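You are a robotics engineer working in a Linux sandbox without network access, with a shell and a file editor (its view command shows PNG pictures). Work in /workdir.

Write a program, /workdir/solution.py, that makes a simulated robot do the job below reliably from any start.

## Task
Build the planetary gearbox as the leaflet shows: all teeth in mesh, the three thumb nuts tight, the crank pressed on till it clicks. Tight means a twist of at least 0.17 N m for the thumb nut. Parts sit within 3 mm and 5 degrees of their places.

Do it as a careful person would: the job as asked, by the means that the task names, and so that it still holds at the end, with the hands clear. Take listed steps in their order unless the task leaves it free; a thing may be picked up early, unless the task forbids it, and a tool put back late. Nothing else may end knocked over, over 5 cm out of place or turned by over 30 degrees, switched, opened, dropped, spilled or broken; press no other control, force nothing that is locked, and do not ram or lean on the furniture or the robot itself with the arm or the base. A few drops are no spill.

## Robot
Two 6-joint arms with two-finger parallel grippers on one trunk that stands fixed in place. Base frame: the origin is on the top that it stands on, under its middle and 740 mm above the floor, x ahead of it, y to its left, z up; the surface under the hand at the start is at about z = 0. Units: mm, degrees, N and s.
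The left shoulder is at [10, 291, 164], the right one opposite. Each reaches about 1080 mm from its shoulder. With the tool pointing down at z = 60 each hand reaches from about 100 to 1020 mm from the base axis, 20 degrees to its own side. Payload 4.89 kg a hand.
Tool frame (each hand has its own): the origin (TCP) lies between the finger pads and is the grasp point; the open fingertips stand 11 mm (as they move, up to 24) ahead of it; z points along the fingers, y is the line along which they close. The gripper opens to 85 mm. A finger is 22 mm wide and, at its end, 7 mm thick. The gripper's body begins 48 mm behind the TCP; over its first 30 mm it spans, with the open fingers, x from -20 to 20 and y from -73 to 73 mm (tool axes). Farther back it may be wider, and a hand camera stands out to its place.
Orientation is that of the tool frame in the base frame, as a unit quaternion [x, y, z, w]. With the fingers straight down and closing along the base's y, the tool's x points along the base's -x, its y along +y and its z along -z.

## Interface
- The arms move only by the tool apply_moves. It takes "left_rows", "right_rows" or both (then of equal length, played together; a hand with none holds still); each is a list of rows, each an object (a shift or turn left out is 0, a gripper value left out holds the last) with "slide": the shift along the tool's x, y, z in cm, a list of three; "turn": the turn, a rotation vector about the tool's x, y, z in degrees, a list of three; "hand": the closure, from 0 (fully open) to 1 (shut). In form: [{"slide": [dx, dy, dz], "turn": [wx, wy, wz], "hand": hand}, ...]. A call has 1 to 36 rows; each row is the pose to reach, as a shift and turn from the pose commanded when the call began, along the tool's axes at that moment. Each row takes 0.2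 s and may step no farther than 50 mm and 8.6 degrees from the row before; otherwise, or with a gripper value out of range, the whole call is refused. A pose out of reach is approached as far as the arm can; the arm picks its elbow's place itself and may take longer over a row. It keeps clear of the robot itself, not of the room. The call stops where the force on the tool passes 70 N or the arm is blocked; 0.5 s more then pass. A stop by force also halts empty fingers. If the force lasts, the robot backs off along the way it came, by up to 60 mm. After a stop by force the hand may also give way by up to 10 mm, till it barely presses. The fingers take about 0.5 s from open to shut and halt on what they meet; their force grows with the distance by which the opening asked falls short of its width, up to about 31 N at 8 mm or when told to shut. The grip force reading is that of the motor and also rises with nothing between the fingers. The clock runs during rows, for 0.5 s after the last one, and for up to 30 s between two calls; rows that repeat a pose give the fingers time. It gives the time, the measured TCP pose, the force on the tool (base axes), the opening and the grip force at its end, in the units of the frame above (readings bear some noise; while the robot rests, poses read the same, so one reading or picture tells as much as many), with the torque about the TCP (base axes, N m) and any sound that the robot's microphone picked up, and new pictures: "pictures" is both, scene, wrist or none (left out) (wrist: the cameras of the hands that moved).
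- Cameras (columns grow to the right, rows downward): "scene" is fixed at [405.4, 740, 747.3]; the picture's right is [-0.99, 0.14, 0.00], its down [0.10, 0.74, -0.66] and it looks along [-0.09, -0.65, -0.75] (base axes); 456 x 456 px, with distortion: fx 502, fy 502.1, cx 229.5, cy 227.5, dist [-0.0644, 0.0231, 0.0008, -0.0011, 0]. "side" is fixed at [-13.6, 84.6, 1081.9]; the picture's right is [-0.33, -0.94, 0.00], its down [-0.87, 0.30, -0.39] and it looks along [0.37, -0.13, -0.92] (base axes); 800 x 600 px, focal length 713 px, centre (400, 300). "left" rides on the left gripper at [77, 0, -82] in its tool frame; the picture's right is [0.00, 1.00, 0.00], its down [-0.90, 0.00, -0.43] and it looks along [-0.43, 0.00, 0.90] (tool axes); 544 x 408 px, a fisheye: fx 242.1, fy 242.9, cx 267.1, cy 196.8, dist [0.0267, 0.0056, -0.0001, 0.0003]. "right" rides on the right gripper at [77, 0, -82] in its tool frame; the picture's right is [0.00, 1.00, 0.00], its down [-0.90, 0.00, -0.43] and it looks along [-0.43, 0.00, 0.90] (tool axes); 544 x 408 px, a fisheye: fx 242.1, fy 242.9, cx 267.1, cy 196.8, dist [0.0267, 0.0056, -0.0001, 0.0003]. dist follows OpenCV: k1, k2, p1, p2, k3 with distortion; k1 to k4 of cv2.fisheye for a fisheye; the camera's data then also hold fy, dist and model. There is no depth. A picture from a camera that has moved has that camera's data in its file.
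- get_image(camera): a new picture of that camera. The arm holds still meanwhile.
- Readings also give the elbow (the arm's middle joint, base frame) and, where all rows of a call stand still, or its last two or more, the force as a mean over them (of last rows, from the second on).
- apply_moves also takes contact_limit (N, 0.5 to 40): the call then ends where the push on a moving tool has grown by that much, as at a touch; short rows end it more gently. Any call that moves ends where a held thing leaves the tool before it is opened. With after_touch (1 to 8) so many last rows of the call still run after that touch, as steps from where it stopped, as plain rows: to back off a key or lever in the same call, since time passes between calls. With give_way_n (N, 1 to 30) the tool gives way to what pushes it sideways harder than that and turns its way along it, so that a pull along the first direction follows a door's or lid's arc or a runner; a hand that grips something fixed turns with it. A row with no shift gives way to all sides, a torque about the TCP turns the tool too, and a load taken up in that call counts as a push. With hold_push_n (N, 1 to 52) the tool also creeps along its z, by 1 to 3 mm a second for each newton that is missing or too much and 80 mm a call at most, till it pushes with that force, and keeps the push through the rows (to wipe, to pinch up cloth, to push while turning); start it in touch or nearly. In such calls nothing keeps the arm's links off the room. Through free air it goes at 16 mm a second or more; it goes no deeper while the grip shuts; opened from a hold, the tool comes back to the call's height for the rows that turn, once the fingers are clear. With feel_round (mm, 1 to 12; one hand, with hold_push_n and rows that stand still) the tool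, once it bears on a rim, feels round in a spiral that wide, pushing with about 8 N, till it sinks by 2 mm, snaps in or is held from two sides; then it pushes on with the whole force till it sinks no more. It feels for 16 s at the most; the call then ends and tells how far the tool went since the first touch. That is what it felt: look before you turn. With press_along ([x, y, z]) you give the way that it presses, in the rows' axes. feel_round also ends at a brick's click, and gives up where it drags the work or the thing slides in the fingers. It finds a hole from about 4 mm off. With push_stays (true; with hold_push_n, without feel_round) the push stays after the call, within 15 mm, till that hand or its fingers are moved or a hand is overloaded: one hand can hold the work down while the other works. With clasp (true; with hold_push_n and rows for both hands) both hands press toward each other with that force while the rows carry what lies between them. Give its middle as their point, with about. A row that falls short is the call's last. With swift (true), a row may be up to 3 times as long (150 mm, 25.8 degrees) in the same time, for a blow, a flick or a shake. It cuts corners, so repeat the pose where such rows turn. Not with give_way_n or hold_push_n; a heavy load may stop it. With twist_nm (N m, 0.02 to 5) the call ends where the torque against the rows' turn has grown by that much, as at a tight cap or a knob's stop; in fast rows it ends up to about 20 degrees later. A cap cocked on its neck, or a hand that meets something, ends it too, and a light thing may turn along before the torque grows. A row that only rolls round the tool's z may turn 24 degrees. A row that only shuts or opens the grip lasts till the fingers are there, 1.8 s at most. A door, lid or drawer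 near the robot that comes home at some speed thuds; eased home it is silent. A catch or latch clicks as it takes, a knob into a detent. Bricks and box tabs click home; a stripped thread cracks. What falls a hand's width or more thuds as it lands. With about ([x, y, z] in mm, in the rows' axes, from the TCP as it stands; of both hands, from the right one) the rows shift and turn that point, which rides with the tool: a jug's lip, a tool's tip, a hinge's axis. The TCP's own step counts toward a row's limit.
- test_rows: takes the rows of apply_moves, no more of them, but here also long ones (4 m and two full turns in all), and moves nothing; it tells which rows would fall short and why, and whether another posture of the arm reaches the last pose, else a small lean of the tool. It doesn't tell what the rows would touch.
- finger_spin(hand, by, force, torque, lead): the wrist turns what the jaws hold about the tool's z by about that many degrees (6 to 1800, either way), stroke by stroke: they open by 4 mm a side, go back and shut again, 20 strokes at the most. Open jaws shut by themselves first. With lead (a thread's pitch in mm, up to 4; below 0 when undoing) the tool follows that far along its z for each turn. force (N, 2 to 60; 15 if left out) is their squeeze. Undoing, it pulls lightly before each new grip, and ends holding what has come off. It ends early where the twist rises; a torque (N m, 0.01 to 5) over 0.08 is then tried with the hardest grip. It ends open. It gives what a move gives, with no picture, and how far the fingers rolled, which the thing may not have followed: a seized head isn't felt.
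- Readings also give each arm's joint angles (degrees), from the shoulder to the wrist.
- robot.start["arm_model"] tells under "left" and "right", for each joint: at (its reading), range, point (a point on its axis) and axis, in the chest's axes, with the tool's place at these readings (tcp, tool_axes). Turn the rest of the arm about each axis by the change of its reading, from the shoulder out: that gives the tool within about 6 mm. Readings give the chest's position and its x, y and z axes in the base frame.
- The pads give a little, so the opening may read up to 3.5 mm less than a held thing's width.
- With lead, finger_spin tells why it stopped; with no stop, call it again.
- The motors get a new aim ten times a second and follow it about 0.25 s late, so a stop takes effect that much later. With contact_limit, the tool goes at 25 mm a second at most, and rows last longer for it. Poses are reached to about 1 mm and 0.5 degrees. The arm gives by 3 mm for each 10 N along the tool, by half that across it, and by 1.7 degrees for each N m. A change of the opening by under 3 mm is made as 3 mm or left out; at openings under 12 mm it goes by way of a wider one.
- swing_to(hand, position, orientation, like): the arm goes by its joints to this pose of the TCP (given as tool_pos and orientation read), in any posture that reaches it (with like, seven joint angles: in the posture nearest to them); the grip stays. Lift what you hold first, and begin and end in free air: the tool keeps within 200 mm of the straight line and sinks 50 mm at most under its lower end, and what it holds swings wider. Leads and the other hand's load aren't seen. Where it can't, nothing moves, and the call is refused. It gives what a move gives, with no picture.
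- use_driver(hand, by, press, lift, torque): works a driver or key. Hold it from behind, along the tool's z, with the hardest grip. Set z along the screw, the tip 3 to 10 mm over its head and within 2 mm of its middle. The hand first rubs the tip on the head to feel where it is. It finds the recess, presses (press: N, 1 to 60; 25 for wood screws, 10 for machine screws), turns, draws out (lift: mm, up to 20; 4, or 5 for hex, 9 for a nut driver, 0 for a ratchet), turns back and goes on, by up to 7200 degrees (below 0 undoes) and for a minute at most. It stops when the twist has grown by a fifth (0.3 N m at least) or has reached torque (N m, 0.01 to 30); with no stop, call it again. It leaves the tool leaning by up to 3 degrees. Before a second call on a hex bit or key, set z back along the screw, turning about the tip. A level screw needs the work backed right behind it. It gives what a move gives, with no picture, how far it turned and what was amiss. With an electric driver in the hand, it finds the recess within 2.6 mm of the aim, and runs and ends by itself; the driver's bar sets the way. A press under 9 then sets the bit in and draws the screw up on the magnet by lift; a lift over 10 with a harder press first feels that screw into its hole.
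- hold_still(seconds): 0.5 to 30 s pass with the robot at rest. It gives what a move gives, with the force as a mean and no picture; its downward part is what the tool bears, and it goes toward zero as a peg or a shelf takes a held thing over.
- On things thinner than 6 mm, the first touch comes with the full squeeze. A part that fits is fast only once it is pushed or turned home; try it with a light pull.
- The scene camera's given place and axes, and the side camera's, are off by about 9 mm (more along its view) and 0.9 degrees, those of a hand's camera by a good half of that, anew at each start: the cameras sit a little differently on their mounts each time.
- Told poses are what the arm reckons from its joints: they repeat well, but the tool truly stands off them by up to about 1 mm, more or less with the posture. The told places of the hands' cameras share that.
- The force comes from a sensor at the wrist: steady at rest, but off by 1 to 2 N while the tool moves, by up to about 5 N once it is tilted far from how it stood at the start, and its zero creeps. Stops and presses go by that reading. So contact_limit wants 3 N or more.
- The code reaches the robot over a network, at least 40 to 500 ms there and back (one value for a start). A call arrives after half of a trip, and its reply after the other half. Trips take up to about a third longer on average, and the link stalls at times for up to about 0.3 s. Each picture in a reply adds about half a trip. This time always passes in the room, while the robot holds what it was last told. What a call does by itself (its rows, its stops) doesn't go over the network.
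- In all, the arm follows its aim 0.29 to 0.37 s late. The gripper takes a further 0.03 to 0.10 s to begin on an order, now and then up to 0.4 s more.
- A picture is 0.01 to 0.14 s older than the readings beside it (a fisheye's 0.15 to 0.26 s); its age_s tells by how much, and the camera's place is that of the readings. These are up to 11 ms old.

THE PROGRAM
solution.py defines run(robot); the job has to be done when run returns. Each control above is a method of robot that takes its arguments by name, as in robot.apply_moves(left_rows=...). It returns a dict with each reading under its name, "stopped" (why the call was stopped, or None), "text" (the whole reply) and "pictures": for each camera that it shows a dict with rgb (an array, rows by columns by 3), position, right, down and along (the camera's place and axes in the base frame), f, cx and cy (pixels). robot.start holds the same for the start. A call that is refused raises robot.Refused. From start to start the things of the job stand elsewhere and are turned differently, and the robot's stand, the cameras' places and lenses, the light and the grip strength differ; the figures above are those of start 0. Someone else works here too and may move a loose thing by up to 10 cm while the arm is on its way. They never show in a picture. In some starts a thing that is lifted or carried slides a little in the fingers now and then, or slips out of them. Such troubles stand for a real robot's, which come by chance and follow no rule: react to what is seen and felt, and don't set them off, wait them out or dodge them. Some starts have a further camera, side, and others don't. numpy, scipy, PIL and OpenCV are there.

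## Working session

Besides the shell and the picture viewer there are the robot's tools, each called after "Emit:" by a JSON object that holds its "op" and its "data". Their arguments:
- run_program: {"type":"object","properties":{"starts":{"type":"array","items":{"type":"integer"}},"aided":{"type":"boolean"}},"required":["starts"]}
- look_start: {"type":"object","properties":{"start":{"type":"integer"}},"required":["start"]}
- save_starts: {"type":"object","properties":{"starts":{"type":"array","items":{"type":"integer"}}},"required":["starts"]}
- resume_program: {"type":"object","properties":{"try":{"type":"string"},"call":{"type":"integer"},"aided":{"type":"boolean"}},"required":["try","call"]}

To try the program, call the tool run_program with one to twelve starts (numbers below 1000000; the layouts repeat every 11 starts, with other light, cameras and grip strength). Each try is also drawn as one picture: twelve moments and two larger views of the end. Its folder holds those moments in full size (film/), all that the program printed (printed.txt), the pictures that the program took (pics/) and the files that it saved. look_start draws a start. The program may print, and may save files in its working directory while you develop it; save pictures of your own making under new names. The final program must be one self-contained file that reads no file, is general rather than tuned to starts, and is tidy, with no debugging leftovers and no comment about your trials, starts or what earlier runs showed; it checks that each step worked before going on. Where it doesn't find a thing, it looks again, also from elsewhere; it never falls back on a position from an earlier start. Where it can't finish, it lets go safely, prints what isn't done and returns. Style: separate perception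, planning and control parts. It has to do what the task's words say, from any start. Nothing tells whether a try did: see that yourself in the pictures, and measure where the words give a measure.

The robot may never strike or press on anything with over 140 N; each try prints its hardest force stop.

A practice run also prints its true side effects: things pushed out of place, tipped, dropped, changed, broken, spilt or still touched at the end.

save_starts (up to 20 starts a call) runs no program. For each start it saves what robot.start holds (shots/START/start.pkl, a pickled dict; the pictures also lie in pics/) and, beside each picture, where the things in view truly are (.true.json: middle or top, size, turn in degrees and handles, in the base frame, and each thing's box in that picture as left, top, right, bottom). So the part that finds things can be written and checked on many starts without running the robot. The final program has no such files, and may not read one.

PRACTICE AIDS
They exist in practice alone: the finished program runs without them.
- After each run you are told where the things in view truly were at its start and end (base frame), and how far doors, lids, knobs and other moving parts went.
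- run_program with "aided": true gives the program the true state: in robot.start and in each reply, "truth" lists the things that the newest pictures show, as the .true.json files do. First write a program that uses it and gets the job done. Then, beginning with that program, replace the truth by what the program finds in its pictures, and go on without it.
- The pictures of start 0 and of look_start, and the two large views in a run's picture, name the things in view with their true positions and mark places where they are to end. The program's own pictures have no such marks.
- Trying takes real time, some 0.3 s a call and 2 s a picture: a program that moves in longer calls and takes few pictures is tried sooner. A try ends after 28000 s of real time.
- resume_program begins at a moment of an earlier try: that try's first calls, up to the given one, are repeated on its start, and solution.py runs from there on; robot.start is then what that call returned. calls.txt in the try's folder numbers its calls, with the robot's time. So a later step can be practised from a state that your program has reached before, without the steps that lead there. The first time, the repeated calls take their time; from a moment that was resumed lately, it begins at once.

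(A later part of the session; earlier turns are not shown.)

View /workdir/dev/v/a.png

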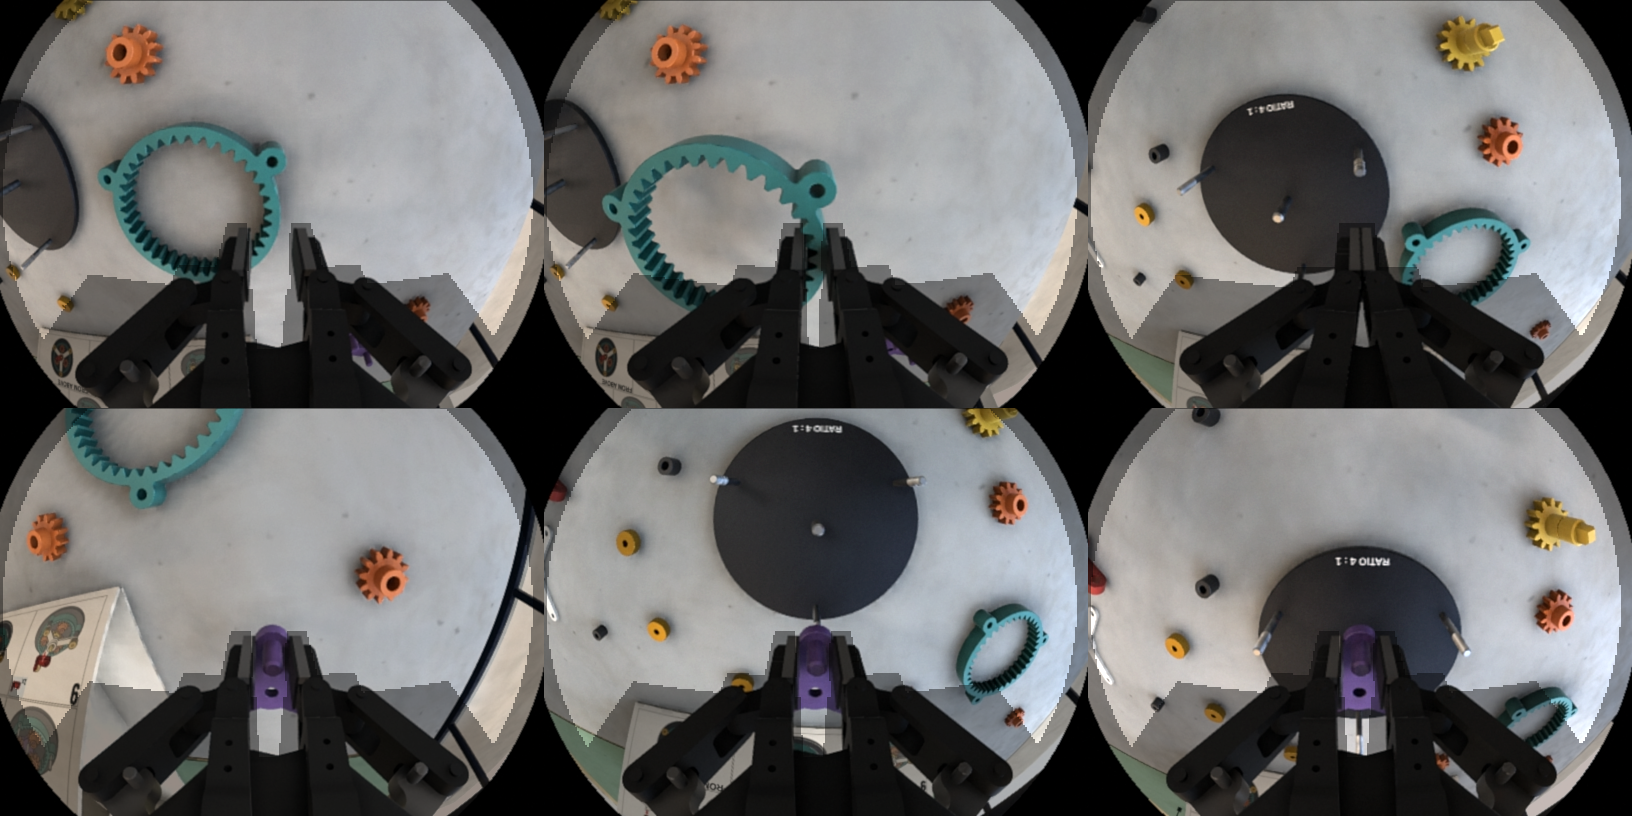

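```bash
cd /workdir; wc -l dev/src/*.py dev/*.py; cat dev/src/a_geometry.py dev/src/b_models.py
```

```text
   126 dev/src/a_geometry.py
   170 dev/src/b_models.py
   512 dev/src/c_perception.py
   344 dev/src/d_planning.py
    79 dev/src/e_control.py
   216 dev/src/f_job.py
    10 dev/build.py
   139 dev/core0.py
    75 dev/dims.py
    19 dev/dims2.py
    25 dev/lay.py
    49 dev/lib0.py
    38 dev/load.py
    24 dev/t1.py
    64 dev/tail.py
    28 dev/vis.py
  1918 total
"""Builds the planetary gearbox with two arms, using the hand cameras and the wrist force sensors.

Parts of this file, in order: geometry, part models, perception, planning, control, the job.
Units are mm, degrees and N. A pose is a 4 x 4 matrix in the robot's base frame unless stated otherwise.
"""
import itertools
from dataclasses import dataclass, field
from functools import cache

import cv2
import numpy as np
from scipy import ndimage
from scipy.optimize import least_squares
from scipy.spatial.distance import cdist
from scipy.spatial.transform import Rotation

# ======================================================================================================
# Geometry
# ======================================================================================================

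HANDS = ('left', 'right')
UP = np.array([0.0, 0.0, 1.0])


def pose(position=(0, 0, 0), turn=(0, 0, 0)):
    """Pose from a position and a rotation vector in degrees."""
    result = np.eye(4)
    result[:3, :3] = Rotation.from_rotvec(np.array(turn, float), degrees=True).as_matrix()
    result[:3, 3] = position
    return result


def upright(x, y, z=0.0, yaw=0.0):
    return pose((x, y, z), (0, 0, yaw))


def tool_down(position, yaw=0.0, lean=0.0):
    """Tool pose with the fingers down. The camera looks toward `yaw`; `lean` tips the fingers that way."""
    return upright(*position, yaw) @ pose(turn=(0, 180 - lean, 0))


def inverse(frame):
    result = np.eye(4)
    result[:3, :3] = frame[:3, :3].T
    result[:3, 3] = -frame[:3, :3].T @ frame[:3, 3]
    return result


def transform(frame, points):
    return np.asarray(points, float) @ frame[:3, :3].T + frame[:3, 3]


def shifted(frame, shift):
    """The pose moved along the axes of the frame that it is given in."""
    result = frame.copy()
    result[:3, 3] += shift
    return result


def at_height(frame, z):
    return shifted(frame, (0, 0, z - frame[2, 3]))


def turned_about(frame, point, turn):
    """The pose turned by a rotation vector about a fixed point."""
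    return pose(point, turn) @ pose(-np.asarray(point, float)) @ frame


def turn_of(frame):
    return Rotation.from_matrix(frame[:3, :3]).as_rotvec(degrees=True)


def bearing(vector):
    return float(np.degrees(np.arctan2(vector[1], vector[0])))


def heading(angle):
    angle = np.radians(angle)
    return np.stack([np.cos(angle), np.sin(angle), np.zeros_like(angle)], -1)


def yaw_of(frame):
    return bearing(frame[:3, 0])


def tool_yaw(tool):
    return bearing(tool[:3, 1]) - 90.0


def tilt_of(frame):
    return float(np.degrees(np.arccos(np.clip(frame[2, 2], -1, 1))))


def wrap(angle, period=360.0):
    return (angle + period / 2) % period - period / 2


def flat_distance(a, b):
    return float(np.hypot(a[0] - b[0], a[1] - b[1]))


def unit(vectors):
    return vectors / np.maximum(np.linalg.norm(vectors, axis=-1, keepdims=True), 1e-9)


def ramp(values, low, high):
    return np.clip((values - low) / (high - low), 0.0, 1.0)


def box_crossing(origin, directions, low, high):
    """Distances at which rays enter and leave a box; a ray misses where it leaves before it enters."""
    safe = np.where(np.abs(directions) < 1e-9, 1e-9, directions)
    a, b = (low - origin) / safe, (high - origin) / safe
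    return np.maximum(np.minimum(a, b).max(-1), 0.0), np.maximum(a, b).min(-1)
def balls_at(points, radius):
    """Balls as rows of x, y, z and radius."""
    points = np.reshape(points, (-1, 3))
    return np.c_[points, np.full(len(points), float(radius))]


def beads(frame, start, end, radius):
    """Balls along a line given in a frame."""
    count = int(np.linalg.norm(np.subtract(end, start)) / (0.7 * radius)) + 2
    return balls_at(transform(frame, np.linspace(start, end, count)), radius)




# ======================================================================================================
# Part models
# ======================================================================================================

def circle(radius, centre=(0, 0), count=48):
    return radius * heading(np.arange(count) * 360.0 / count)[:, :2] + np.asarray(centre)[:2]


def bar(length, start_radius, end_radius, angle=0.0):
    """Outline of a round-ended arm that runs from the origin toward `angle`."""
    taper = np.degrees(np.arcsin((start_radius - end_radius) / length))
    nose = end_radius * heading(np.linspace(taper - 90, 90 - taper, 24)) + (length, 0, 0)
    tail = start_radius * heading(np.linspace(90 - taper, 270 + taper, 24))
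    return transform(upright(0, 0, 0, angle), np.vstack([nose, tail]))[:, :2]


def toothed(count, flank):
    """Outline with `count` teeth, one along x; `flank` lists (radius, half width) from root to tip."""
    radius, half_width = np.array(flank, float).T
    angle = np.degrees(np.arcsin(half_width / radius))
    angles = np.concatenate([-angle, angle[::-1]]) + 360.0 / count * np.arange(count)[:, None]
    return (np.concatenate([radius, radius[::-1]])[None, :, None] * heading(angles))[..., :2].reshape(-1, 2)


def square(half_side, angle=0.0):
    return half_side * np.sqrt(2) * heading(angle + 45.0 + 90.0 * np.arange(4))[:, :2]


class Solid:
    """Upright prisms (outline, bottom, top) less holes, kept as a height map and as points on their edges."""
    CELL = 0.2

    def __init__(self, prisms, holes=(), spacing=1.0):
        edges = [self._edges(*prism, spacing) for prism in [*prisms, *holes]]
        self.points, self.along, self.corners, self.on_top = (np.concatenate(part) for part in zip(*edges))
        self.low, self.high = self.points.min(0) - (1, 1, 0), self.points.max(0) + (1, 1, 0)
        self.heights = np.full(np.ceil((self.high - self.low)[1::-1] / self.CELL).astype(int) + 1, -1, np.float32)
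        layers = [(outline, top) for outline, _, top in sorted(prisms, key=lambda prism: prism[2])]
        for outline, height in layers + [(outline, -1) for outline, _, _ in holes]:
            cells = np.round((outline - self.low[:2]) / self.CELL * 16).astype(np.int32)
            cv2.fillPoly(self.heights, [cells], float(height), shift=4)
        self.skin = self._skin(spacing)
        self.sparse = self.skin[np.unique(self.skin // 2.5, axis=0, return_index=True)[1]]

    @staticmethod
    def _edges(outline, bottom, top, spacing):
        """Points on both rims and on the upright lines, their directions, the sides that meet at each upright
        line, and which points lie on the top rim."""
        sides = np.roll(outline, -1, 0) - outline
        counts = np.maximum(np.round(np.linalg.norm(sides, axis=1) / spacing), 1).astype(int)
        index = np.repeat(np.arange(len(outline)), counts)
        share = np.concatenate([(np.arange(count) + 0.5) / count for count in counts])
        rim = outline[index] + share[:, None] * sides[index]
        levels = np.linspace(bottom, top, 2 * max(1, int((top - bottom) / spacing / 1.5)) + 1)[1::2]
        walls = np.c_[np.repeat(outline, len(levels), 0), np.tile(levels, len(outline))]
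        points = np.vstack([np.c_[rim, np.full(len(rim), z)] for z in (top, bottom)] + [walls])
        along = np.vstack([np.c_[unit(sides[index]), np.zeros(len(rim))]] * 2 + [np.tile(UP, (len(walls), 1))])
        corners = np.vstack([np.zeros((2 * len(rim), 4)),
                             np.repeat(np.c_[sides, np.roll(sides, 1, 0)], len(levels), 0)])
        return points, along, corners, np.arange(len(points)) < len(rim)

    def _skin(self, spacing):
        """Points all over the surface."""
        stride = round(spacing / self.CELL)
        levels = np.linspace(self.low[2] + 0.01, self.high[2] - 0.01, int((self.high - self.low)[2] / spacing) + 2)
        filled = self.heights[::stride, ::stride, None] > levels
        row, column, level = np.nonzero(filled & ~ndimage.binary_erosion(filled))
        return np.c_[self.low[:2] + np.c_[column, row] * stride * self.CELL, levels[level]]

    def hit(self, origin, directions):
        """Distance along each ray to the solid, infinite where the ray misses it."""
        near, far = box_crossing(origin, directions, self.low, self.high)
        result = np.full(len(directions), np.inf)
        crossing = np.flatnonzero(near < far)
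        if len(crossing):
            span = (far - near)[crossing, None]
            steps = np.linspace(0.002, 0.998, int(np.clip(span.max() / 0.5, 8, 120)))
            depth = (near[crossing, None] + span * steps).astype(np.float32)
            x, y, z = (np.float32(origin[k]) + depth * directions[crossing, k, None].astype(np.float32)
                       for k in range(3))
            rows = np.clip(((y - self.low[1]) / self.CELL + 0.5).astype(int), 0, self.heights.shape[0] - 1)
            columns = np.clip(((x - self.low[0]) / self.CELL + 0.5).astype(int), 0, self.heights.shape[1] - 1)
            inside = self.heights[rows, columns] > z
            found = inside.any(1)
            result[crossing[found]] = depth[found, inside[found].argmax(1)]
        return result


@dataclass(eq=False)
class Kind:
    """A sort of part. Its frame has the origin under its bore and z up, as it sits in the gearbox."""
    name: str
    count: int
    colour: object          # a hue in degrees, or 'dark', 'black', 'white' or 'steel'
    solid: Solid
    period: float           # turn about z after which it looks the same; 0 for a round part
    area: tuple             # least and greatest area that it covers in a picture, in square mm
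    creases: bool = False   # whether the rims of its top faces stand out against its own walls
    reversible: bool = False


@dataclass(eq=False)
class Thing:
    kind: Kind
    pose: np.ndarray
    mounted: bool = False

    @property
    def centre(self):
        return transform(self.pose, self.kind.solid.skin.mean(0))

    @property
    def points(self):
        return transform(self.pose, self.kind.solid.sparse)


PLATE_RADIUS, PLATE_TOP = 82.0, 8.0
STUD_CIRCLE, STUD_TOP = 69.5, 58.0
STUD_ANGLES = (90.0, 210.0, 330.0)
PIN_CIRCLE = 36.0
PIN_ANGLES = (30.0, 150.0, 270.0)
STUD_PLACES = STUD_CIRCLE * heading(np.array(STUD_ANGLES))
PIN_PLACES = PIN_CIRCLE * heading(np.array(PIN_ANGLES))
TOOTH_PITCH = 30.0
GEAR_OUTLINE = toothed(12, [(14.8, 2.25), (17.0, 2.25), (19.0, 1.6), (20.4, 0.7)])

BASE = Kind('base', 1, 'dark', Solid([(circle(81.8, count=120), 4.0, 7.8)], spacing=2.0), 0, (14000, 30000))
STUDS = Kind('studs', 1, 'steel', Solid([(circle(3.0, place, 24), 34.0, 57.5) for place in STUD_PLACES]), 120, (0, 0))
RING = Kind('ring gear', 1, 180.0, Solid(
    [(circle(63.1, count=120), 0.3, 19.8)] + [(bar(STUD_CIRCLE, 8.7, 8.7, angle), 0.3, 19.8) for angle in STUD_ANGLES],
    [(toothed(36, [(52.4, 3.5), (54.9, 2.35), (57.4, 1.0)]), 0.3, 19.8)]
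    + [(circle(3.6, place, 20), 0.3, 19.8) for place in STUD_PLACES]), 120, (2200, 11000), creases=True, reversible=True)
CARRIER = Kind('planet carrier', 1, 265.0, Solid(
    [(circle(17.2), 0.3, 7.8)] + [(bar(PIN_CIRCLE, 9.9, 9.9, angle), 0.3, 7.8) for angle in PIN_ANGLES]
    + [(circle(4.85, place, 24), 7.8, 27.0) for place in PIN_PLACES]), 120, (1200, 4500))
PLANET = Kind('planet gear', 3, 20.0, Solid([(GEAR_OUTLINE, 0.4, 11.5), (circle(9.95), 11.5, 23.5)]), 30, (500, 1900))
SUN = Kind('sun gear', 1, 51.0, Solid(
    [(GEAR_OUTLINE, 0.4, 11.4), (circle(8.9), 11.4, 40.5), (square(5.0, 45.0), 40.5, 50.7)]), 90, (650, 2400))
SPACER = Kind('spacer', 3, 'black', Solid([(circle(7.4), 0.4, 14.4)], spacing=0.8), 0, (90, 400), reversible=True)
BRIDGE = Kind('bearing bridge', 1, 'white', Solid(
    [(circle(19.0), 0.3, 5.8), (circle(15.5), 5.8, 13.7)]
    + [(bar(STUD_CIRCLE, 8.7, 8.7, angle), 0.3, 5.8) for angle in STUD_ANGLES],
    [(circle(9.4), 0.3, 13.7)] + [(circle(3.6, place, 20), 0.3, 5.8) for place in STUD_PLACES]),
    120, (2000, 6000), creases=True)
NUT = Kind('thumb nut', 3, 42.0, Solid([(circle(11.65), 3.1, 12.8)], spacing=0.8), 0, (220, 700))
CRANK = Kind('crank', 1, 0.0, Solid(
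    [(bar(37.8, 11.8, 7.85), 0.5, 11.4), (circle(6.85, (37.8, 0), 24), 11.4, 35.2)],
    [(square(5.55, 45.0), 0.5, 11.4)]), 360, (500, 1900))
LOOSE_KINDS = (RING, BRIDGE, CARRIER, SUN, PLANET, CRANK, NUT, SPACER)

# The leaflet leans back from its lower edge. Its frame: origin in the middle of that edge, x toward its back.
LEAFLET_WIDTH, LEAFLET_DEPTH, LEAFLET_HEIGHT, LEAFLET_FOOT = 420.0, 134.0, 265.0, 193.0


def fingertip_reach(opening):
    """How far the fingertips stand ahead of the TCP; the fingers swing forward as they close."""
    return 11.0 + np.sqrt(57.15 ** 2 - (opening / 2 - 4.9) ** 2) - 43.0 - (85.0 - opening) / 85.0 * 0.9


def gripper_boxes(opening):
    """The fingertips, the finger links and the body as boxes (low corner, high corner) in the tool frame."""
    half, tip = opening / 2, fingertip_reach(opening)
    finger = [((-11.0, half, tip - 38.0), (11.0, half + 7.5, tip)),
              ((-14.0, half, tip - 56.0), (14.0, half + 21.0, tip - 36.0)),
              ((-20.0, half / 2, -78.0), (20.0, max(half + 31.0, 62.0), tip - 52.0))]
    mirrored = [((low[0], -high[1], low[2]), (high[0], -low[1], high[2])) for low, high in finger]
    body = [((-20.0, -44.0, -78.0), (20.0, 44.0, -48.0)), ((-38.0, -62.0, -140.0), (38.0, 62.0, -72.0))]
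    return np.array(finger + mirrored + body)
```

```bash
cd /workdir; cat dev/src/c_perception.py
```

```text
# ======================================================================================================
# Perception
# ======================================================================================================

@dataclass
class Mount:
    """How a hand camera sits on its tool: as the robot tells it, and the correction found by calibration."""
    told: np.ndarray
    correction: np.ndarray = field(default_factory=lambda: np.eye(4))


def camera_pose(picture):
    result = pose(picture['position'])
    axes = np.stack([picture['right'], picture['down'], picture['along']], 1)
    result[:3, :3] = Rotation.from_matrix(axes).as_matrix()
    return result


def sample(image, pixels):
    """Interpolated values of an image at pixels of any shape (..., 2)."""
    flat = np.asarray(pixels, np.float32).reshape(-1, 2)
    padded = np.resize(flat, (len(flat) // 256 + 1, 256, 2))
    values = cv2.remap(image, padded, None, cv2.INTER_LINEAR, borderMode=cv2.BORDER_CONSTANT)
    return values.reshape(-1, *image.shape[2:])[:len(flat)].reshape(*pixels.shape[:-1], *image.shape[2:])


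class View:
    """One picture of a hand's fisheye camera, scaled so that the bare table is white with a brightness of 1."""

    def __init__(self, picture, mount, opening, screens=np.zeros((0, 4))):
        self.mount, self.opening = mount, opening
        self.screens = screens      # balls that stand for the robot's links
        self.told = camera_pose(picture)
        self.tool = self.told @ inverse(mount.told)
        self.focal = np.array([picture['f'], picture.get('fy', picture['f'])])
        self.middle = np.array([picture['cx'], picture['cy']])
        self.distortion = np.array(picture['dist'], float)[:4]
        rgb = np.asarray(picture['rgb'], np.float32)
        self.free = self._free_pixels(rgb)
        self.image = rgb / self._table_colour(rgb[self.free > 0][::7])
        self.hue, self.saturation, self.value = cv2.split(
            cv2.cvtColor(cv2.GaussianBlur(self.image, (0, 0), 0.7), cv2.COLOR_RGB2HSV))
        self._likeness = {}

    @property
    def camera(self):
        return self.told @ self.mount.correction

    @property
    def eye(self):
        return self.camera[:3, 3]

    def _free_pixels(self, rgb):
        """Mask of the pixels that lie inside the lens's circle and do not show the gripper."""
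        height, width = rgb.shape[:2]
        pixels = np.stack(np.meshgrid(np.arange(0, width, 2), np.arange(0, height, 2)), -1) + 0.5
        to_tool = inverse(self.tool)
        rays = (self.rays(pixels) @ to_tool[:3, :3].T).reshape(-1, 3).astype(np.float32)
        free = np.linalg.norm((pixels - self.middle) / self.focal, axis=-1).ravel() < 1.1
        for low, high in gripper_boxes(self.opening):
            near, far = box_crossing(transform(to_tool, self.eye).astype(np.float32), rays, low - 0.7, high + 0.7)
            free &= near >= far
        mask = cv2.resize(free.reshape(pixels.shape[:2]).astype(np.float32), (width, height),
                          interpolation=cv2.INTER_NEAREST)
        return cv2.erode(mask, np.ones((3, 3)), borderValue=0)

    @staticmethod
    def _table_colour(colours):
        value = colours.max(1)
        grey = (value - colours.min(1) < 0.27 * value) & (value > 0.6 * np.percentile(value, 85))
        return np.median(colours[grey] if grey.sum() > 50 else colours, 0) + 1.0

    def _bend(self, angle):
        return 1.0 + np.polyval([*self.distortion[::-1], 0.0], angle * angle)

    def lens(self, points):
        """Pixels of points given in the camera's frame."""
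        off_axis = np.hypot(points[..., 0], points[..., 1]) + 1e-9
        angle = np.arctan2(off_axis, points[..., 2])
        return self.middle + self.focal * points[..., :2] * (angle * self._bend(angle) / off_axis)[..., None]

    def project(self, points):
        return self.lens(transform(inverse(self.camera), points))

    def rays(self, pixels):
        bent = (pixels - self.middle) / self.focal
        size = np.linalg.norm(bent, axis=-1) + 1e-9
        angle = size
        for _ in range(4):
            angle = size / self._bend(angle)
        local = np.concatenate([bent * (np.sin(angle) / size)[..., None], np.cos(angle)[..., None]], -1)
        return local @ self.camera[:3, :3].T

    def on_level(self, pixels, z):
        """Where the rays through these pixels meet a level plane."""
        rays = self.rays(np.asarray(pixels, float))
        return self.eye + rays * ((z - self.eye[2]) / np.minimum(rays[..., 2], -1e-3))[..., None]

    def sees(self, points):
        return sample(self.free, self.project(points)) > 0.99

    def pixels_per_mm(self, point):
        return self.focal[0] / np.linalg.norm(point - self.eye)

    def likeness(self, colour):
        """Map of how much each pixel looks like a part of this colour, from 0 to 1."""
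        if colour not in self._likeness:
            self._likeness[colour] = self._compute_likeness(colour).astype(np.float32)
        return self._likeness[colour]

    def _compute_likeness(self, colour):
        vivid = ramp(self.saturation, 0.2, 0.42) * ramp(self.saturation * self.value, 0.04, 0.1)
        if colour == 'table':
            return ramp(self.saturation, 0.3, 0.2) * ramp(self.value, 0.4, 0.55)
        if colour == 'paper':
            return ramp(self.saturation, 0.3, 0.2) * ramp(self.value, 0.9, 1.4)
        if colour == 'dark':
            return ramp(self.value, 0.62, 0.4) * (1 - ramp(self.saturation * self.value, 0.14, 0.24))
        if colour == 'black':
            return ramp(self.value / self._background(), 0.75, 0.5) * (1 - ramp(self.saturation * self.value, 0.1, 0.18))
        if colour == 'white':
            return ramp(self.value / self._background(), 1.06, 1.18) * (1 - vivid)
        if colour == 'steel':
            smooth = cv2.medianBlur(np.clip(self.image * 140, 0, 255).astype(np.uint8), 35) / 140.0
            return ramp(np.linalg.norm(self.image - smooth, axis=2), 0.05, 0.25)
        return vivid * ramp(np.abs(wrap(self.hue - colour)), 17.0, 9.0)

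    def _background(self):
        """Brightness of the table round each pixel."""
        table_like = (self.free > 0) & (self.saturation < 0.2) & (self.value > 0.5)
        small = (np.where(table_like, np.minimum(self.value, 1.8), 1.0)[::4, ::4] * 140).astype(np.uint8)
        return cv2.resize(cv2.medianBlur(small, 27), self.value.shape[::-1]).astype(np.float32) / 140.0

    def edge_feature(self, colour, crease):
        """Map that is higher on the inner side of a part's edge than on the outer side."""
        if colour in ('dark', 'black'):
            return 1.0 / (self.value + 0.1)
        if colour == 'white':
            return (self.value * (1.0 - self.saturation) + 0.05) ** 2
        return (self.likeness(colour) * self.value if crease else self.likeness(colour)) + 0.2


# ---- Fitting a model's edges to pictures -------------------------------------------------------------

@dataclass
class Edges:
    """Points on a model (in its frame) with the pixels where the picture shows them."""
    view: View
    points: np.ndarray
    pixels: np.ndarray
    normals: np.ndarray
    sought: int

    def misfit(self, model_to_camera):
        return ((self.view.lens(transform(model_to_camera, self.points)) - self.pixels) * self.normals).sum(1)


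@dataclass
class Fit:
    pose: np.ndarray
    support: float      # share of the model's visible edge points that lie on an edge of the picture
    count: int          # number of those points


def depths(thing, view, pixels):
    to_thing = inverse(thing.pose)
    return thing.kind.solid.hit(transform(to_thing, view.eye), view.rays(pixels) @ to_thing[:3, :3].T)


def visible_edges(thing, view, others, with_creases):
    """The model's edge points that the view should show: points, pixels, outward normals, crease or outline."""
    solid = thing.kind.solid
    eye = transform(inverse(thing.pose), view.eye)
    to_eye, sides = eye[:2] - solid.points[:, :2], solid.corners
    facing = [sides[:, k] * to_eye[:, 1] - sides[:, k + 1] * to_eye[:, 0] for k in (0, 2)]
    index = np.flatnonzero(facing[0] * facing[1] <= 0)
    pixels = view.project(transform(thing.pose, solid.points[index]))
    tangents = view.project(transform(thing.pose, solid.points[index] + 0.2 * solid.along[index])) - pixels
    distance = np.linalg.norm(solid.points[index] - eye, axis=1)
    normals = unit(tangents)[:, ::-1] * (1, -1)
    keep = np.linalg.norm(tangents, axis=1) > 0.06 * view.focal[0] / distance
    keep &= np.minimum(sample(view.free, pixels + 2 * normals), sample(view.free, pixels - 2 * normals)) > 0.99
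    index, pixels, normals, distance = index[keep], pixels[keep], normals[keep], distance[keep]

    ahead, behind = (depths(thing, view, pixels + side * normals) for side in (0.7, -0.7))
    outline = np.isfinite(ahead) != np.isfinite(behind)
    outward = np.where(np.isfinite(ahead), -1.0, 1.0)
    crease = np.zeros(len(index), bool)
    if with_creases:
        to_local = thing.pose[:3, :3]
        sunk = [solid.points[index, 2] - eye[2] - np.minimum(depths(thing, view, pixels + side * normals), 1e4)
                * (view.rays(pixels + side * normals) @ to_local)[:, 2] for side in (2.0, -2.0)]
        level = [np.abs(drop) < 0.55 for drop in sunk]
        crease = solid.on_top[index] & ~outline & ((level[0] & (sunk[1] > 0.7)) | (level[1] & (sunk[0] > 0.7)))
        outward = np.where(crease, np.where(level[0], -1.0, 1.0), outward)
    keep = outline | crease
    index, pixels, distance, crease = index[keep], pixels[keep], distance[keep], crease[keep]
    normals = (normals * outward[:, None])[keep]

    keep = np.isfinite(depths(thing, view, pixels - 2.5 * normals))
    keep &= crease | np.isinf(depths(thing, view, pixels + 3.0 * normals))
    for other in others:
        for side in (-2.5, 2.5):
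            depth = depths(other, view, pixels + side * normals)
            keep &= np.isinf(depth) if other.kind.colour == thing.kind.colour else depth > distance - 1.0
    return solid.points[index[keep]], pixels[keep], normals[keep], crease[keep]


def find_edges(thing, view, reach, others=()):
    """Searches across each of the model's edges, `reach` pixels either way, for that edge in the picture."""
    points, pixels, normals, crease = visible_edges(thing, view, others, thing.kind.creases and reach <= 4)
    if not len(points):
        return Edges(view, points, pixels, normals, 0)
    offsets = np.arange(-reach - 2.5, reach + 2.51, 0.5)
    lines = pixels[:, None] + offsets[None, :, None] * normals[:, None]
    colours = sample(view.image, lines)
    slope = ndimage.gaussian_filter1d(np.linalg.norm(colours[:, 2:] - colours[:, :-2], axis=2), 1.0, axis=1)[:, 3:-3]
    feature = sample(view.edge_feature(thing.kind.colour, False), lines)
    if crease.any():
        feature[crease] = sample(view.edge_feature(thing.kind.colour, True), lines[crease])
    drop = (1.0 - feature[:, 8:] / np.maximum(feature[:, :-8], 1e-3))[:, 1:-1]
    free = sample(view.free, lines)
    offsets = offsets[5:-5]
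    before, here, after = slope[:, :-2], slope[:, 1:-1], slope[:, 2:]
    usable = (here >= before) & (here > after) & (drop > 0.15) & (np.minimum(free[:, 9:-1], free[:, 1:-9]) > 0.5)
    score = usable * drop * np.sqrt(here) * (1.0 - 0.3 * (offsets / reach) ** 2)
    best = np.arange(len(points)), score.argmax(1)
    peak = offsets[best[1]] + 0.25 * (before - after)[best] / np.minimum((before - 2 * here + after)[best], -1e-6)
    found = score[best] > 0
    return Edges(view, points[found], (pixels + peak[:, None] * normals)[found], normals[found], len(points))


def nudged(frame, change, pivot):
    """The pose shifted by change[:3] and turned by change[3:6] about the point `pivot` of its own frame."""
    return shifted(turned_about(frame, transform(frame, pivot), change[3:6]), change[:3])


def refine(kinds, start, views, spread, others=(), reaches=(6, 3, 2, 2), expected=None):
    """Fits the pose shared by rigidly joined models. `spread` tells how far the three shifts and three turns may
    plausibly lie from the expected pose."""
    expected = start if expected is None else expected
    pivot = kinds[0].solid.skin.mean(0) * UP
    change = np.zeros(7)
    change[:3] = transform(start, pivot) - transform(expected, pivot)
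    change[3:6] = turn_of(start @ inverse(expected))
    spread = np.array([*spread, 0.3])       # the last unknown is how far blur moves all edges outward
    found = []

    def misfits(values):
        placed = nudged(expected, values, pivot)
        return [edges.misfit(to_camera @ placed) + values[6] for edges, to_camera in found]

    def residuals(values, softness):
        weighted = [np.sign(misfit) * np.sqrt(np.log1p((misfit / softness) ** 2)) * softness
                    / (0.8 * np.sqrt(max(len(misfit), 150) / 150)) for misfit in misfits(values)]
        return np.concatenate(weighted + [values / spread])

    for reach in reaches:
        placed = nudged(expected, change, pivot)
        found = [(find_edges(Thing(kind, placed), view, reach, others), inverse(view.camera))
                 for view in views for kind in kinds]
        change = least_squares(residuals, change, args=(0.3 * reach,), x_scale=np.minimum(spread, 1), max_nfev=8).x
    count = sum(int((np.abs(misfit) < 1.0).sum()) for misfit in misfits(change))
    return Fit(nudged(expected, change, pivot), count / max(1, sum(edges.sought for edges, _ in found)), count)


def calibrate(mount, views, plate):
    """Finds the mount's correction from views of the base plate. Returns the plate's fit."""
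    values = np.zeros(8)
    spread = np.array([8.0, 8.0, 15.0, 1.0, 1.0, 1.0, 50.0, 50.0])
    found = []

    def misfits(trial):
        correction, placed = pose(trial[:3], trial[3:6]), shifted(plate, (*trial[6:], 0))
        return np.concatenate([edges.misfit(inverse(edges.view.told @ correction) @ placed) for edges in found])

    for reach in (36, 18, 8, 4, 2, 2):
        found = [find_edges(Thing(BASE, shifted(plate, (*values[6:], 0))), view, reach) for view in views]
        values = least_squares(lambda trial: np.r_[misfits(trial), trial / spread], values,
                               loss='soft_l1', f_scale=0.1 * reach, max_nfev=20).x
        mount.correction = pose(values[:3], values[3:6])
    count = int((np.abs(misfits(values)) < 1.0).sum())
    return Fit(shifted(plate, (*values[6:], 0)), count / max(1, sum(edges.sought for edges in found)), count)


# ---- Finding a part's pose without a close guess ----------------------------------------------------

def match_silhouette(kind, guess, view, radius):
    """Slides the model's silhouette up to `radius` mm over the part's colour. Returns the score and the pose."""
    points = transform(guess, kind.solid.skin)
    centre = points.mean(0)
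    scale = view.pixels_per_mm(centre)
    pixels = np.round(view.project(points)).astype(int)
    margin = int(radius * scale) + 2
    low, high = pixels.min(0) - 3, pixels.max(0) + 4
    if (high - low).max() > 900 or not view.sees(points[::20]).any():
        return -np.inf, guess
    shape = np.zeros((high - low)[::-1], np.float32)
    shape[pixels[:, 1] - low[1], pixels[:, 0] - low[0]] = 1.0
    shape = cv2.morphologyEx(shape, cv2.MORPH_CLOSE, np.ones((int(1.5 * scale) + 2,) * 2), borderValue=0)
    likeness = view.likeness(kind.colour)
    evidence = (likeness - (1.0 - likeness) * np.maximum(view.likeness('table'), 0.3)) * view.free
    window = cv2.warpAffine(evidence, np.c_[np.eye(2), margin - low], tuple(int(n) for n in high - low + 2 * margin))
    _, score, _, corner = cv2.minMaxLoc(cv2.matchTemplate(window, shape, cv2.TM_CCORR))
    moved = view.on_level(view.project(centre) + np.array(corner) - margin, centre[2])
    return score / scale ** 2, shifted(guess, moved - centre)


@cache
def fallen_poses(kind):
    """The ways other than upright in which a part can lie on the table: its centre of mass is lowest in them."""
    solid = kind.solid
    rows, columns = np.nonzero(solid.heights > 0)
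    tops = solid.heights[rows, columns]
    mass_centre = np.average(np.c_[solid.low[:2] + np.c_[columns, rows] * solid.CELL, (tops + solid.low[2]) / 2],
                             axis=0, weights=tops - solid.low[2])
    spins, tips = np.meshgrid(np.arange(0.0, max(kind.period, 1), 3.0), np.arange(45.0, 180.1, 3.0), indexing='ij')
    turns = Rotation.from_euler('zx', np.c_[spins.ravel(), tips.ravel()], degrees=True)
    ups = turns.inv().apply(UP)
    lows = (ups @ solid.points[::2].T).min(1)
    heights = (ups @ mass_centre - lows).reshape(spins.shape)
    stable = (heights <= ndimage.minimum_filter(heights, 7, mode=('wrap', 'nearest'))) & (heights < 32.0) & (tips > 45.0)
    ways = []
    for index in sorted(np.flatnonzero(stable), key=lambda index: heights.flat[index]):
        if all(ups[index] @ way[2, :3] < 0.97 for way in ways) and not (kind.reversible and ups[index, 2] < -0.9):
            ways.append(pose((0, 0, -lows[index]), turns[index].as_rotvec(degrees=True)))
    return ways


def locate_lying(kind, way, period, near, views, radius, others):
    """Best fit of a part that lies in a given way, which looks the same after a turn by `period`."""
    matches = []
    for yaw in np.arange(0, max(period, 1), 5.0 if period < 360 else 10.0):
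        guess = upright(0, 0, 0, yaw) @ way
        guess = shifted(guess, (np.asarray(near) - Thing(kind, guess).centre) * (1, 1, 0))
        matches.append(match_silhouette(kind, guess, views[0], radius))
    matches.sort(key=lambda match: -match[0])
    fits = [Fit(matches[0][1], 0.0, 0)]
    for score, guess in matches[:3]:
        if score > 0.3 * kind.area[0] and score > 0.8 * matches[0][0]:
            guess = match_silhouette(kind, guess, views[0], 4.0)[1]
            fits.append(refine([kind], guess, views, (20, 20, 0.8, 0.01, 0.01, 20), others))
    return max(fits, key=lambda fit: fit.support)


def locate(kind, near, views, ways, radius=25.0, others=()):
    """Best fit of a part that lies in one of these ways within `radius` of a point; the first view is the best."""
    return max((locate_lying(kind, way, kind.period if abs(way[2, 2]) > 0.99 else 360, near, views, radius, others)
                for way in ways), key=lambda fit: fit.support)


def usual_poses(kind):
    return [np.eye(4)] + (fallen_poses(kind)[:2] if kind is CRANK else [])


def locate_studs(plate, views, others=()):
    """The base's pose, given where its plate is: tries every turn and fits the best one."""
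    turns = np.arange(-60.0, 60.0, 1.0)
    axis = (STUD_PLACES[:, None] + np.linspace(40.0, 56.0, 6)[:, None] * UP).reshape(-1, 3)
    points = np.array([transform(plate @ upright(0, 0, 0, turn), axis) for turn in turns])
    score = sum(sample(view.likeness('steel') * view.free, view.project(points)).sum(1) for view in views)
    best = turns[ndimage.gaussian_filter1d(score, 1.0, mode='wrap').argmax()]
    return refine([BASE, STUDS], plate @ upright(0, 0, 0, best), views, (5, 5, 0.8, 0.01, 0.01, 5), others, (4, 3, 2))


# ---- Searching the table -----------------------------------------------------------------------------

@dataclass
class Sighting:
    place: np.ndarray
    weight: float
    view: View


def in_sight(eye, point, balls):
    """Whether the line from the eye to the point passes clear of all the balls."""
    ray = np.asarray(point) - eye
    share = np.clip((balls[:, :3] - eye) @ ray / (ray @ ray), 0.0, 1.0)
    return bool(np.all(np.linalg.norm(eye + share[:, None] * ray - balls[:, :3], axis=1) > balls[:, 3]))


def sightings(kind, view):
    """Patches of the part's colour and size that have bare table round them."""
    mask = ((view.likeness(kind.colour) > 0.5) & (view.free > 0)).astype(np.uint8)
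    count, labels, stats, centres = cv2.connectedComponentsWithStats(cv2.morphologyEx(mask, cv2.MORPH_CLOSE, np.ones((3, 3))))
    for label in np.flatnonzero(stats[1:, cv2.CC_STAT_AREA] > 15) + 1:
        place = view.on_level(centres[label], kind.solid.skin[:, 2].mean())
        scale = view.pixels_per_mm(place)
        steepness = unit(view.eye - place)[2]
        area = stats[label, cv2.CC_STAT_AREA] / scale ** 2
        if steepness < 0.55 or not kind.area[0] * steepness < area < kind.area[1]:
            continue
        distance = cv2.distanceTransform((labels != label).astype(np.uint8), cv2.DIST_L2, 3)
        margin = (distance > 2.5) & (distance < 4.5 + 5.0 * scale)
        bare = (view.likeness('table') * view.free)[margin].mean()
        darkness = np.median(view.value[labels == label]) / max(np.median(view.value[margin]), 0.1)
        if bare > 0.6 and (kind.colour != 'black' or darkness < 0.6) and in_sight(view.eye, place, view.screens):
            weight = view.likeness(kind.colour)[labels == label].mean() * bare ** 2 * scale * steepness
            yield Sighting(place, weight * min(1.0, area / (1.5 * kind.area[0])), view)


def grouped(found, radius=30.0):
    """Sightings of the same place, with the best sighting and the best group first."""
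    groups = []
    for sighting in sorted(found, key=lambda sighting: -sighting.weight):
        group = next((group for group in groups if flat_distance(group[0].place, sighting.place) < radius), None)
        groups.append([sighting]) if group is None else group.append(sighting)
    return sorted(groups, key=lambda group: -sum(sighting.weight for sighting in group))


def leaflet_points(across, up):
    """Points on the leaflet's face in its own frame; `up` runs from 0 at its lower edge to 1 at its top."""
    across, up = np.broadcast_arrays(across, up)
    return np.stack([up * LEAFLET_DEPTH, across, up * LEAFLET_HEIGHT], -1)


def locate_leaflet(views):
    """The pose at which the leaflet's lower and side edges best part paper from what is round it."""
    cell, ups = 4.0, np.array([0.0, 0.12, 0.24, 0.36, 0.48])
    xs, ys = np.arange(200.0, 1000.0, cell), np.arange(-700.0, 700.0, cell)
    maps = []
    for up in ups:
        points = np.stack(np.broadcast_arrays(xs[:, None], ys, up * LEAFLET_HEIGHT), -1)
        total, weight = 0.0, 0.05
        for view in views:
            pixels = view.project(points)
            trust = sample(view.free, pixels) * (300.0 / np.linalg.norm(points - view.eye, axis=-1)) ** 3
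            total, weight = total + trust * sample(view.likeness('paper'), pixels), weight + trust
        maps.append(total / weight)
    half = LEAFLET_WIDTH / 2
    edge = [(0, (0, y), (1, 0)) for y in np.linspace(-half + 10, half - 10, 12)]
    edge += [(k, (ups[k] * LEAFLET_DEPTH + 8, side * half), (0, -side)) for k in range(len(ups)) for side in (-1, 1)]

    def contrast(turn):
        total = 0.0
        for level, point, inward in edge:
            inner, outer = (transform(upright(0, 0, 0, turn), (*np.add(point, depth * np.array(inward)), 0))[:2] / cell
                            for depth in (5.0, -5.0))
            inside, outside = (np.roll(maps[level], -np.round(shift).astype(int), (0, 1)) for shift in (inner, outer))
            total = total + np.clip(inside - outside, -0.2, 0.3) + 0.1 * inside
        return total

    turns = np.arange(-25.0, 25.1, 1.0)
    scores = np.array([contrast(turn) for turn in turns])[:, :-40, 70:-70]
    turn, row, column = np.unravel_index(scores.argmax(), scores.shape)
    return Fit(upright(xs[row], ys[column + 70], 0, turns[turn]), float(scores.max()) / (0.4 * len(edge)), len(edge))


def leaflet_balls(leaflet):
    """The leaflet's face and the foot behind it."""
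    across = np.linspace(-LEAFLET_WIDTH / 2, LEAFLET_WIDTH / 2, 30)[:, None]
    face = leaflet_points(across, np.linspace(0.0, 1.0, 22))
    foot = leaflet_points(across, np.linspace(0.0, LEAFLET_FOOT / LEAFLET_DEPTH, 12)) * (1, 1, 0)
    return balls_at(transform(leaflet, np.concatenate([face, foot], 1)), 11.0)


class Scene:
    """What is known of where the things are."""

    def __init__(self, leaflet):
        self.leaflet = leaflet_balls(leaflet)
        self.base = None
        self.parts = []

    def loose(self, kind):
        return [part for part in self.parts if part.kind is kind and not part.mounted]

    def mounted(self, kind=None):
        return [part for part in self.parts if part.mounted and kind in (None, part.kind)]

    def gearbox(self):
        return [Thing(BASE, self.base), Thing(STUDS, self.base), *self.mounted()] if self.base is not None else []

    def things(self):
        return self.gearbox() + [part for part in self.parts if not part.mounted]

    def move_base(self, base):
        for part in self.mounted():
            part.pose = base @ inverse(self.base) @ part.pose
        self.base = base

    def find(self, kind, views):
        """Groups of sightings of this kind of part on the open table, the surest first."""
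        others = [thing for thing in self.things() if thing.kind is not kind or thing.mounted]
        taken = np.vstack([thing.points[:, :2] for thing in others] + [self.leaflet[:, :2]])
        found = [sighting for view in views for sighting in sightings(kind, view)
                 if in_sight(view.eye, sighting.place, self.leaflet)
                 and np.linalg.norm(taken - sighting.place[:2], axis=1).min() > 11.0]
        return [group for group in grouped(found) if sum(sighting.weight for sighting in group) > 0.45]

    def update(self, views, held=None):
        """Notes the loose parts that the views show, and forgets those that they show to be gone."""
        for kind in LOOSE_KINDS:
            unseen = [part for part in self.loose(kind) if part is not held]
            wanted = kind.count - len(self.mounted(kind)) - (held is not None and held.kind is kind)
            seen = []
            for group in self.find(kind, views)[:wanted]:
                part = min(unseen, key=lambda part: flat_distance(part.centre, group[0].place), default=None)
                if part is not None and flat_distance(part.centre, group[0].place) < 14.0:
                    unseen.remove(part)
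                else:
                    part = Thing(kind, locate(kind, group[0].place, [group[0].view], usual_poses(kind)).pose)
                    note('new', kind.name, show(part.pose))
                seen.append(part)
            unseen.sort(key=lambda part: any(self._exposed(part, view) for view in views))
            self.parts = [part for part in self.parts if part.kind is not kind or part.mounted or part is held]
            self.parts += (seen + unseen)[:wanted]

    def _exposed(self, part, view):
        return view.sees(part.points[::10]).all() and in_sight(view.eye, part.centre, np.vstack([view.screens, self.leaflet]))
```

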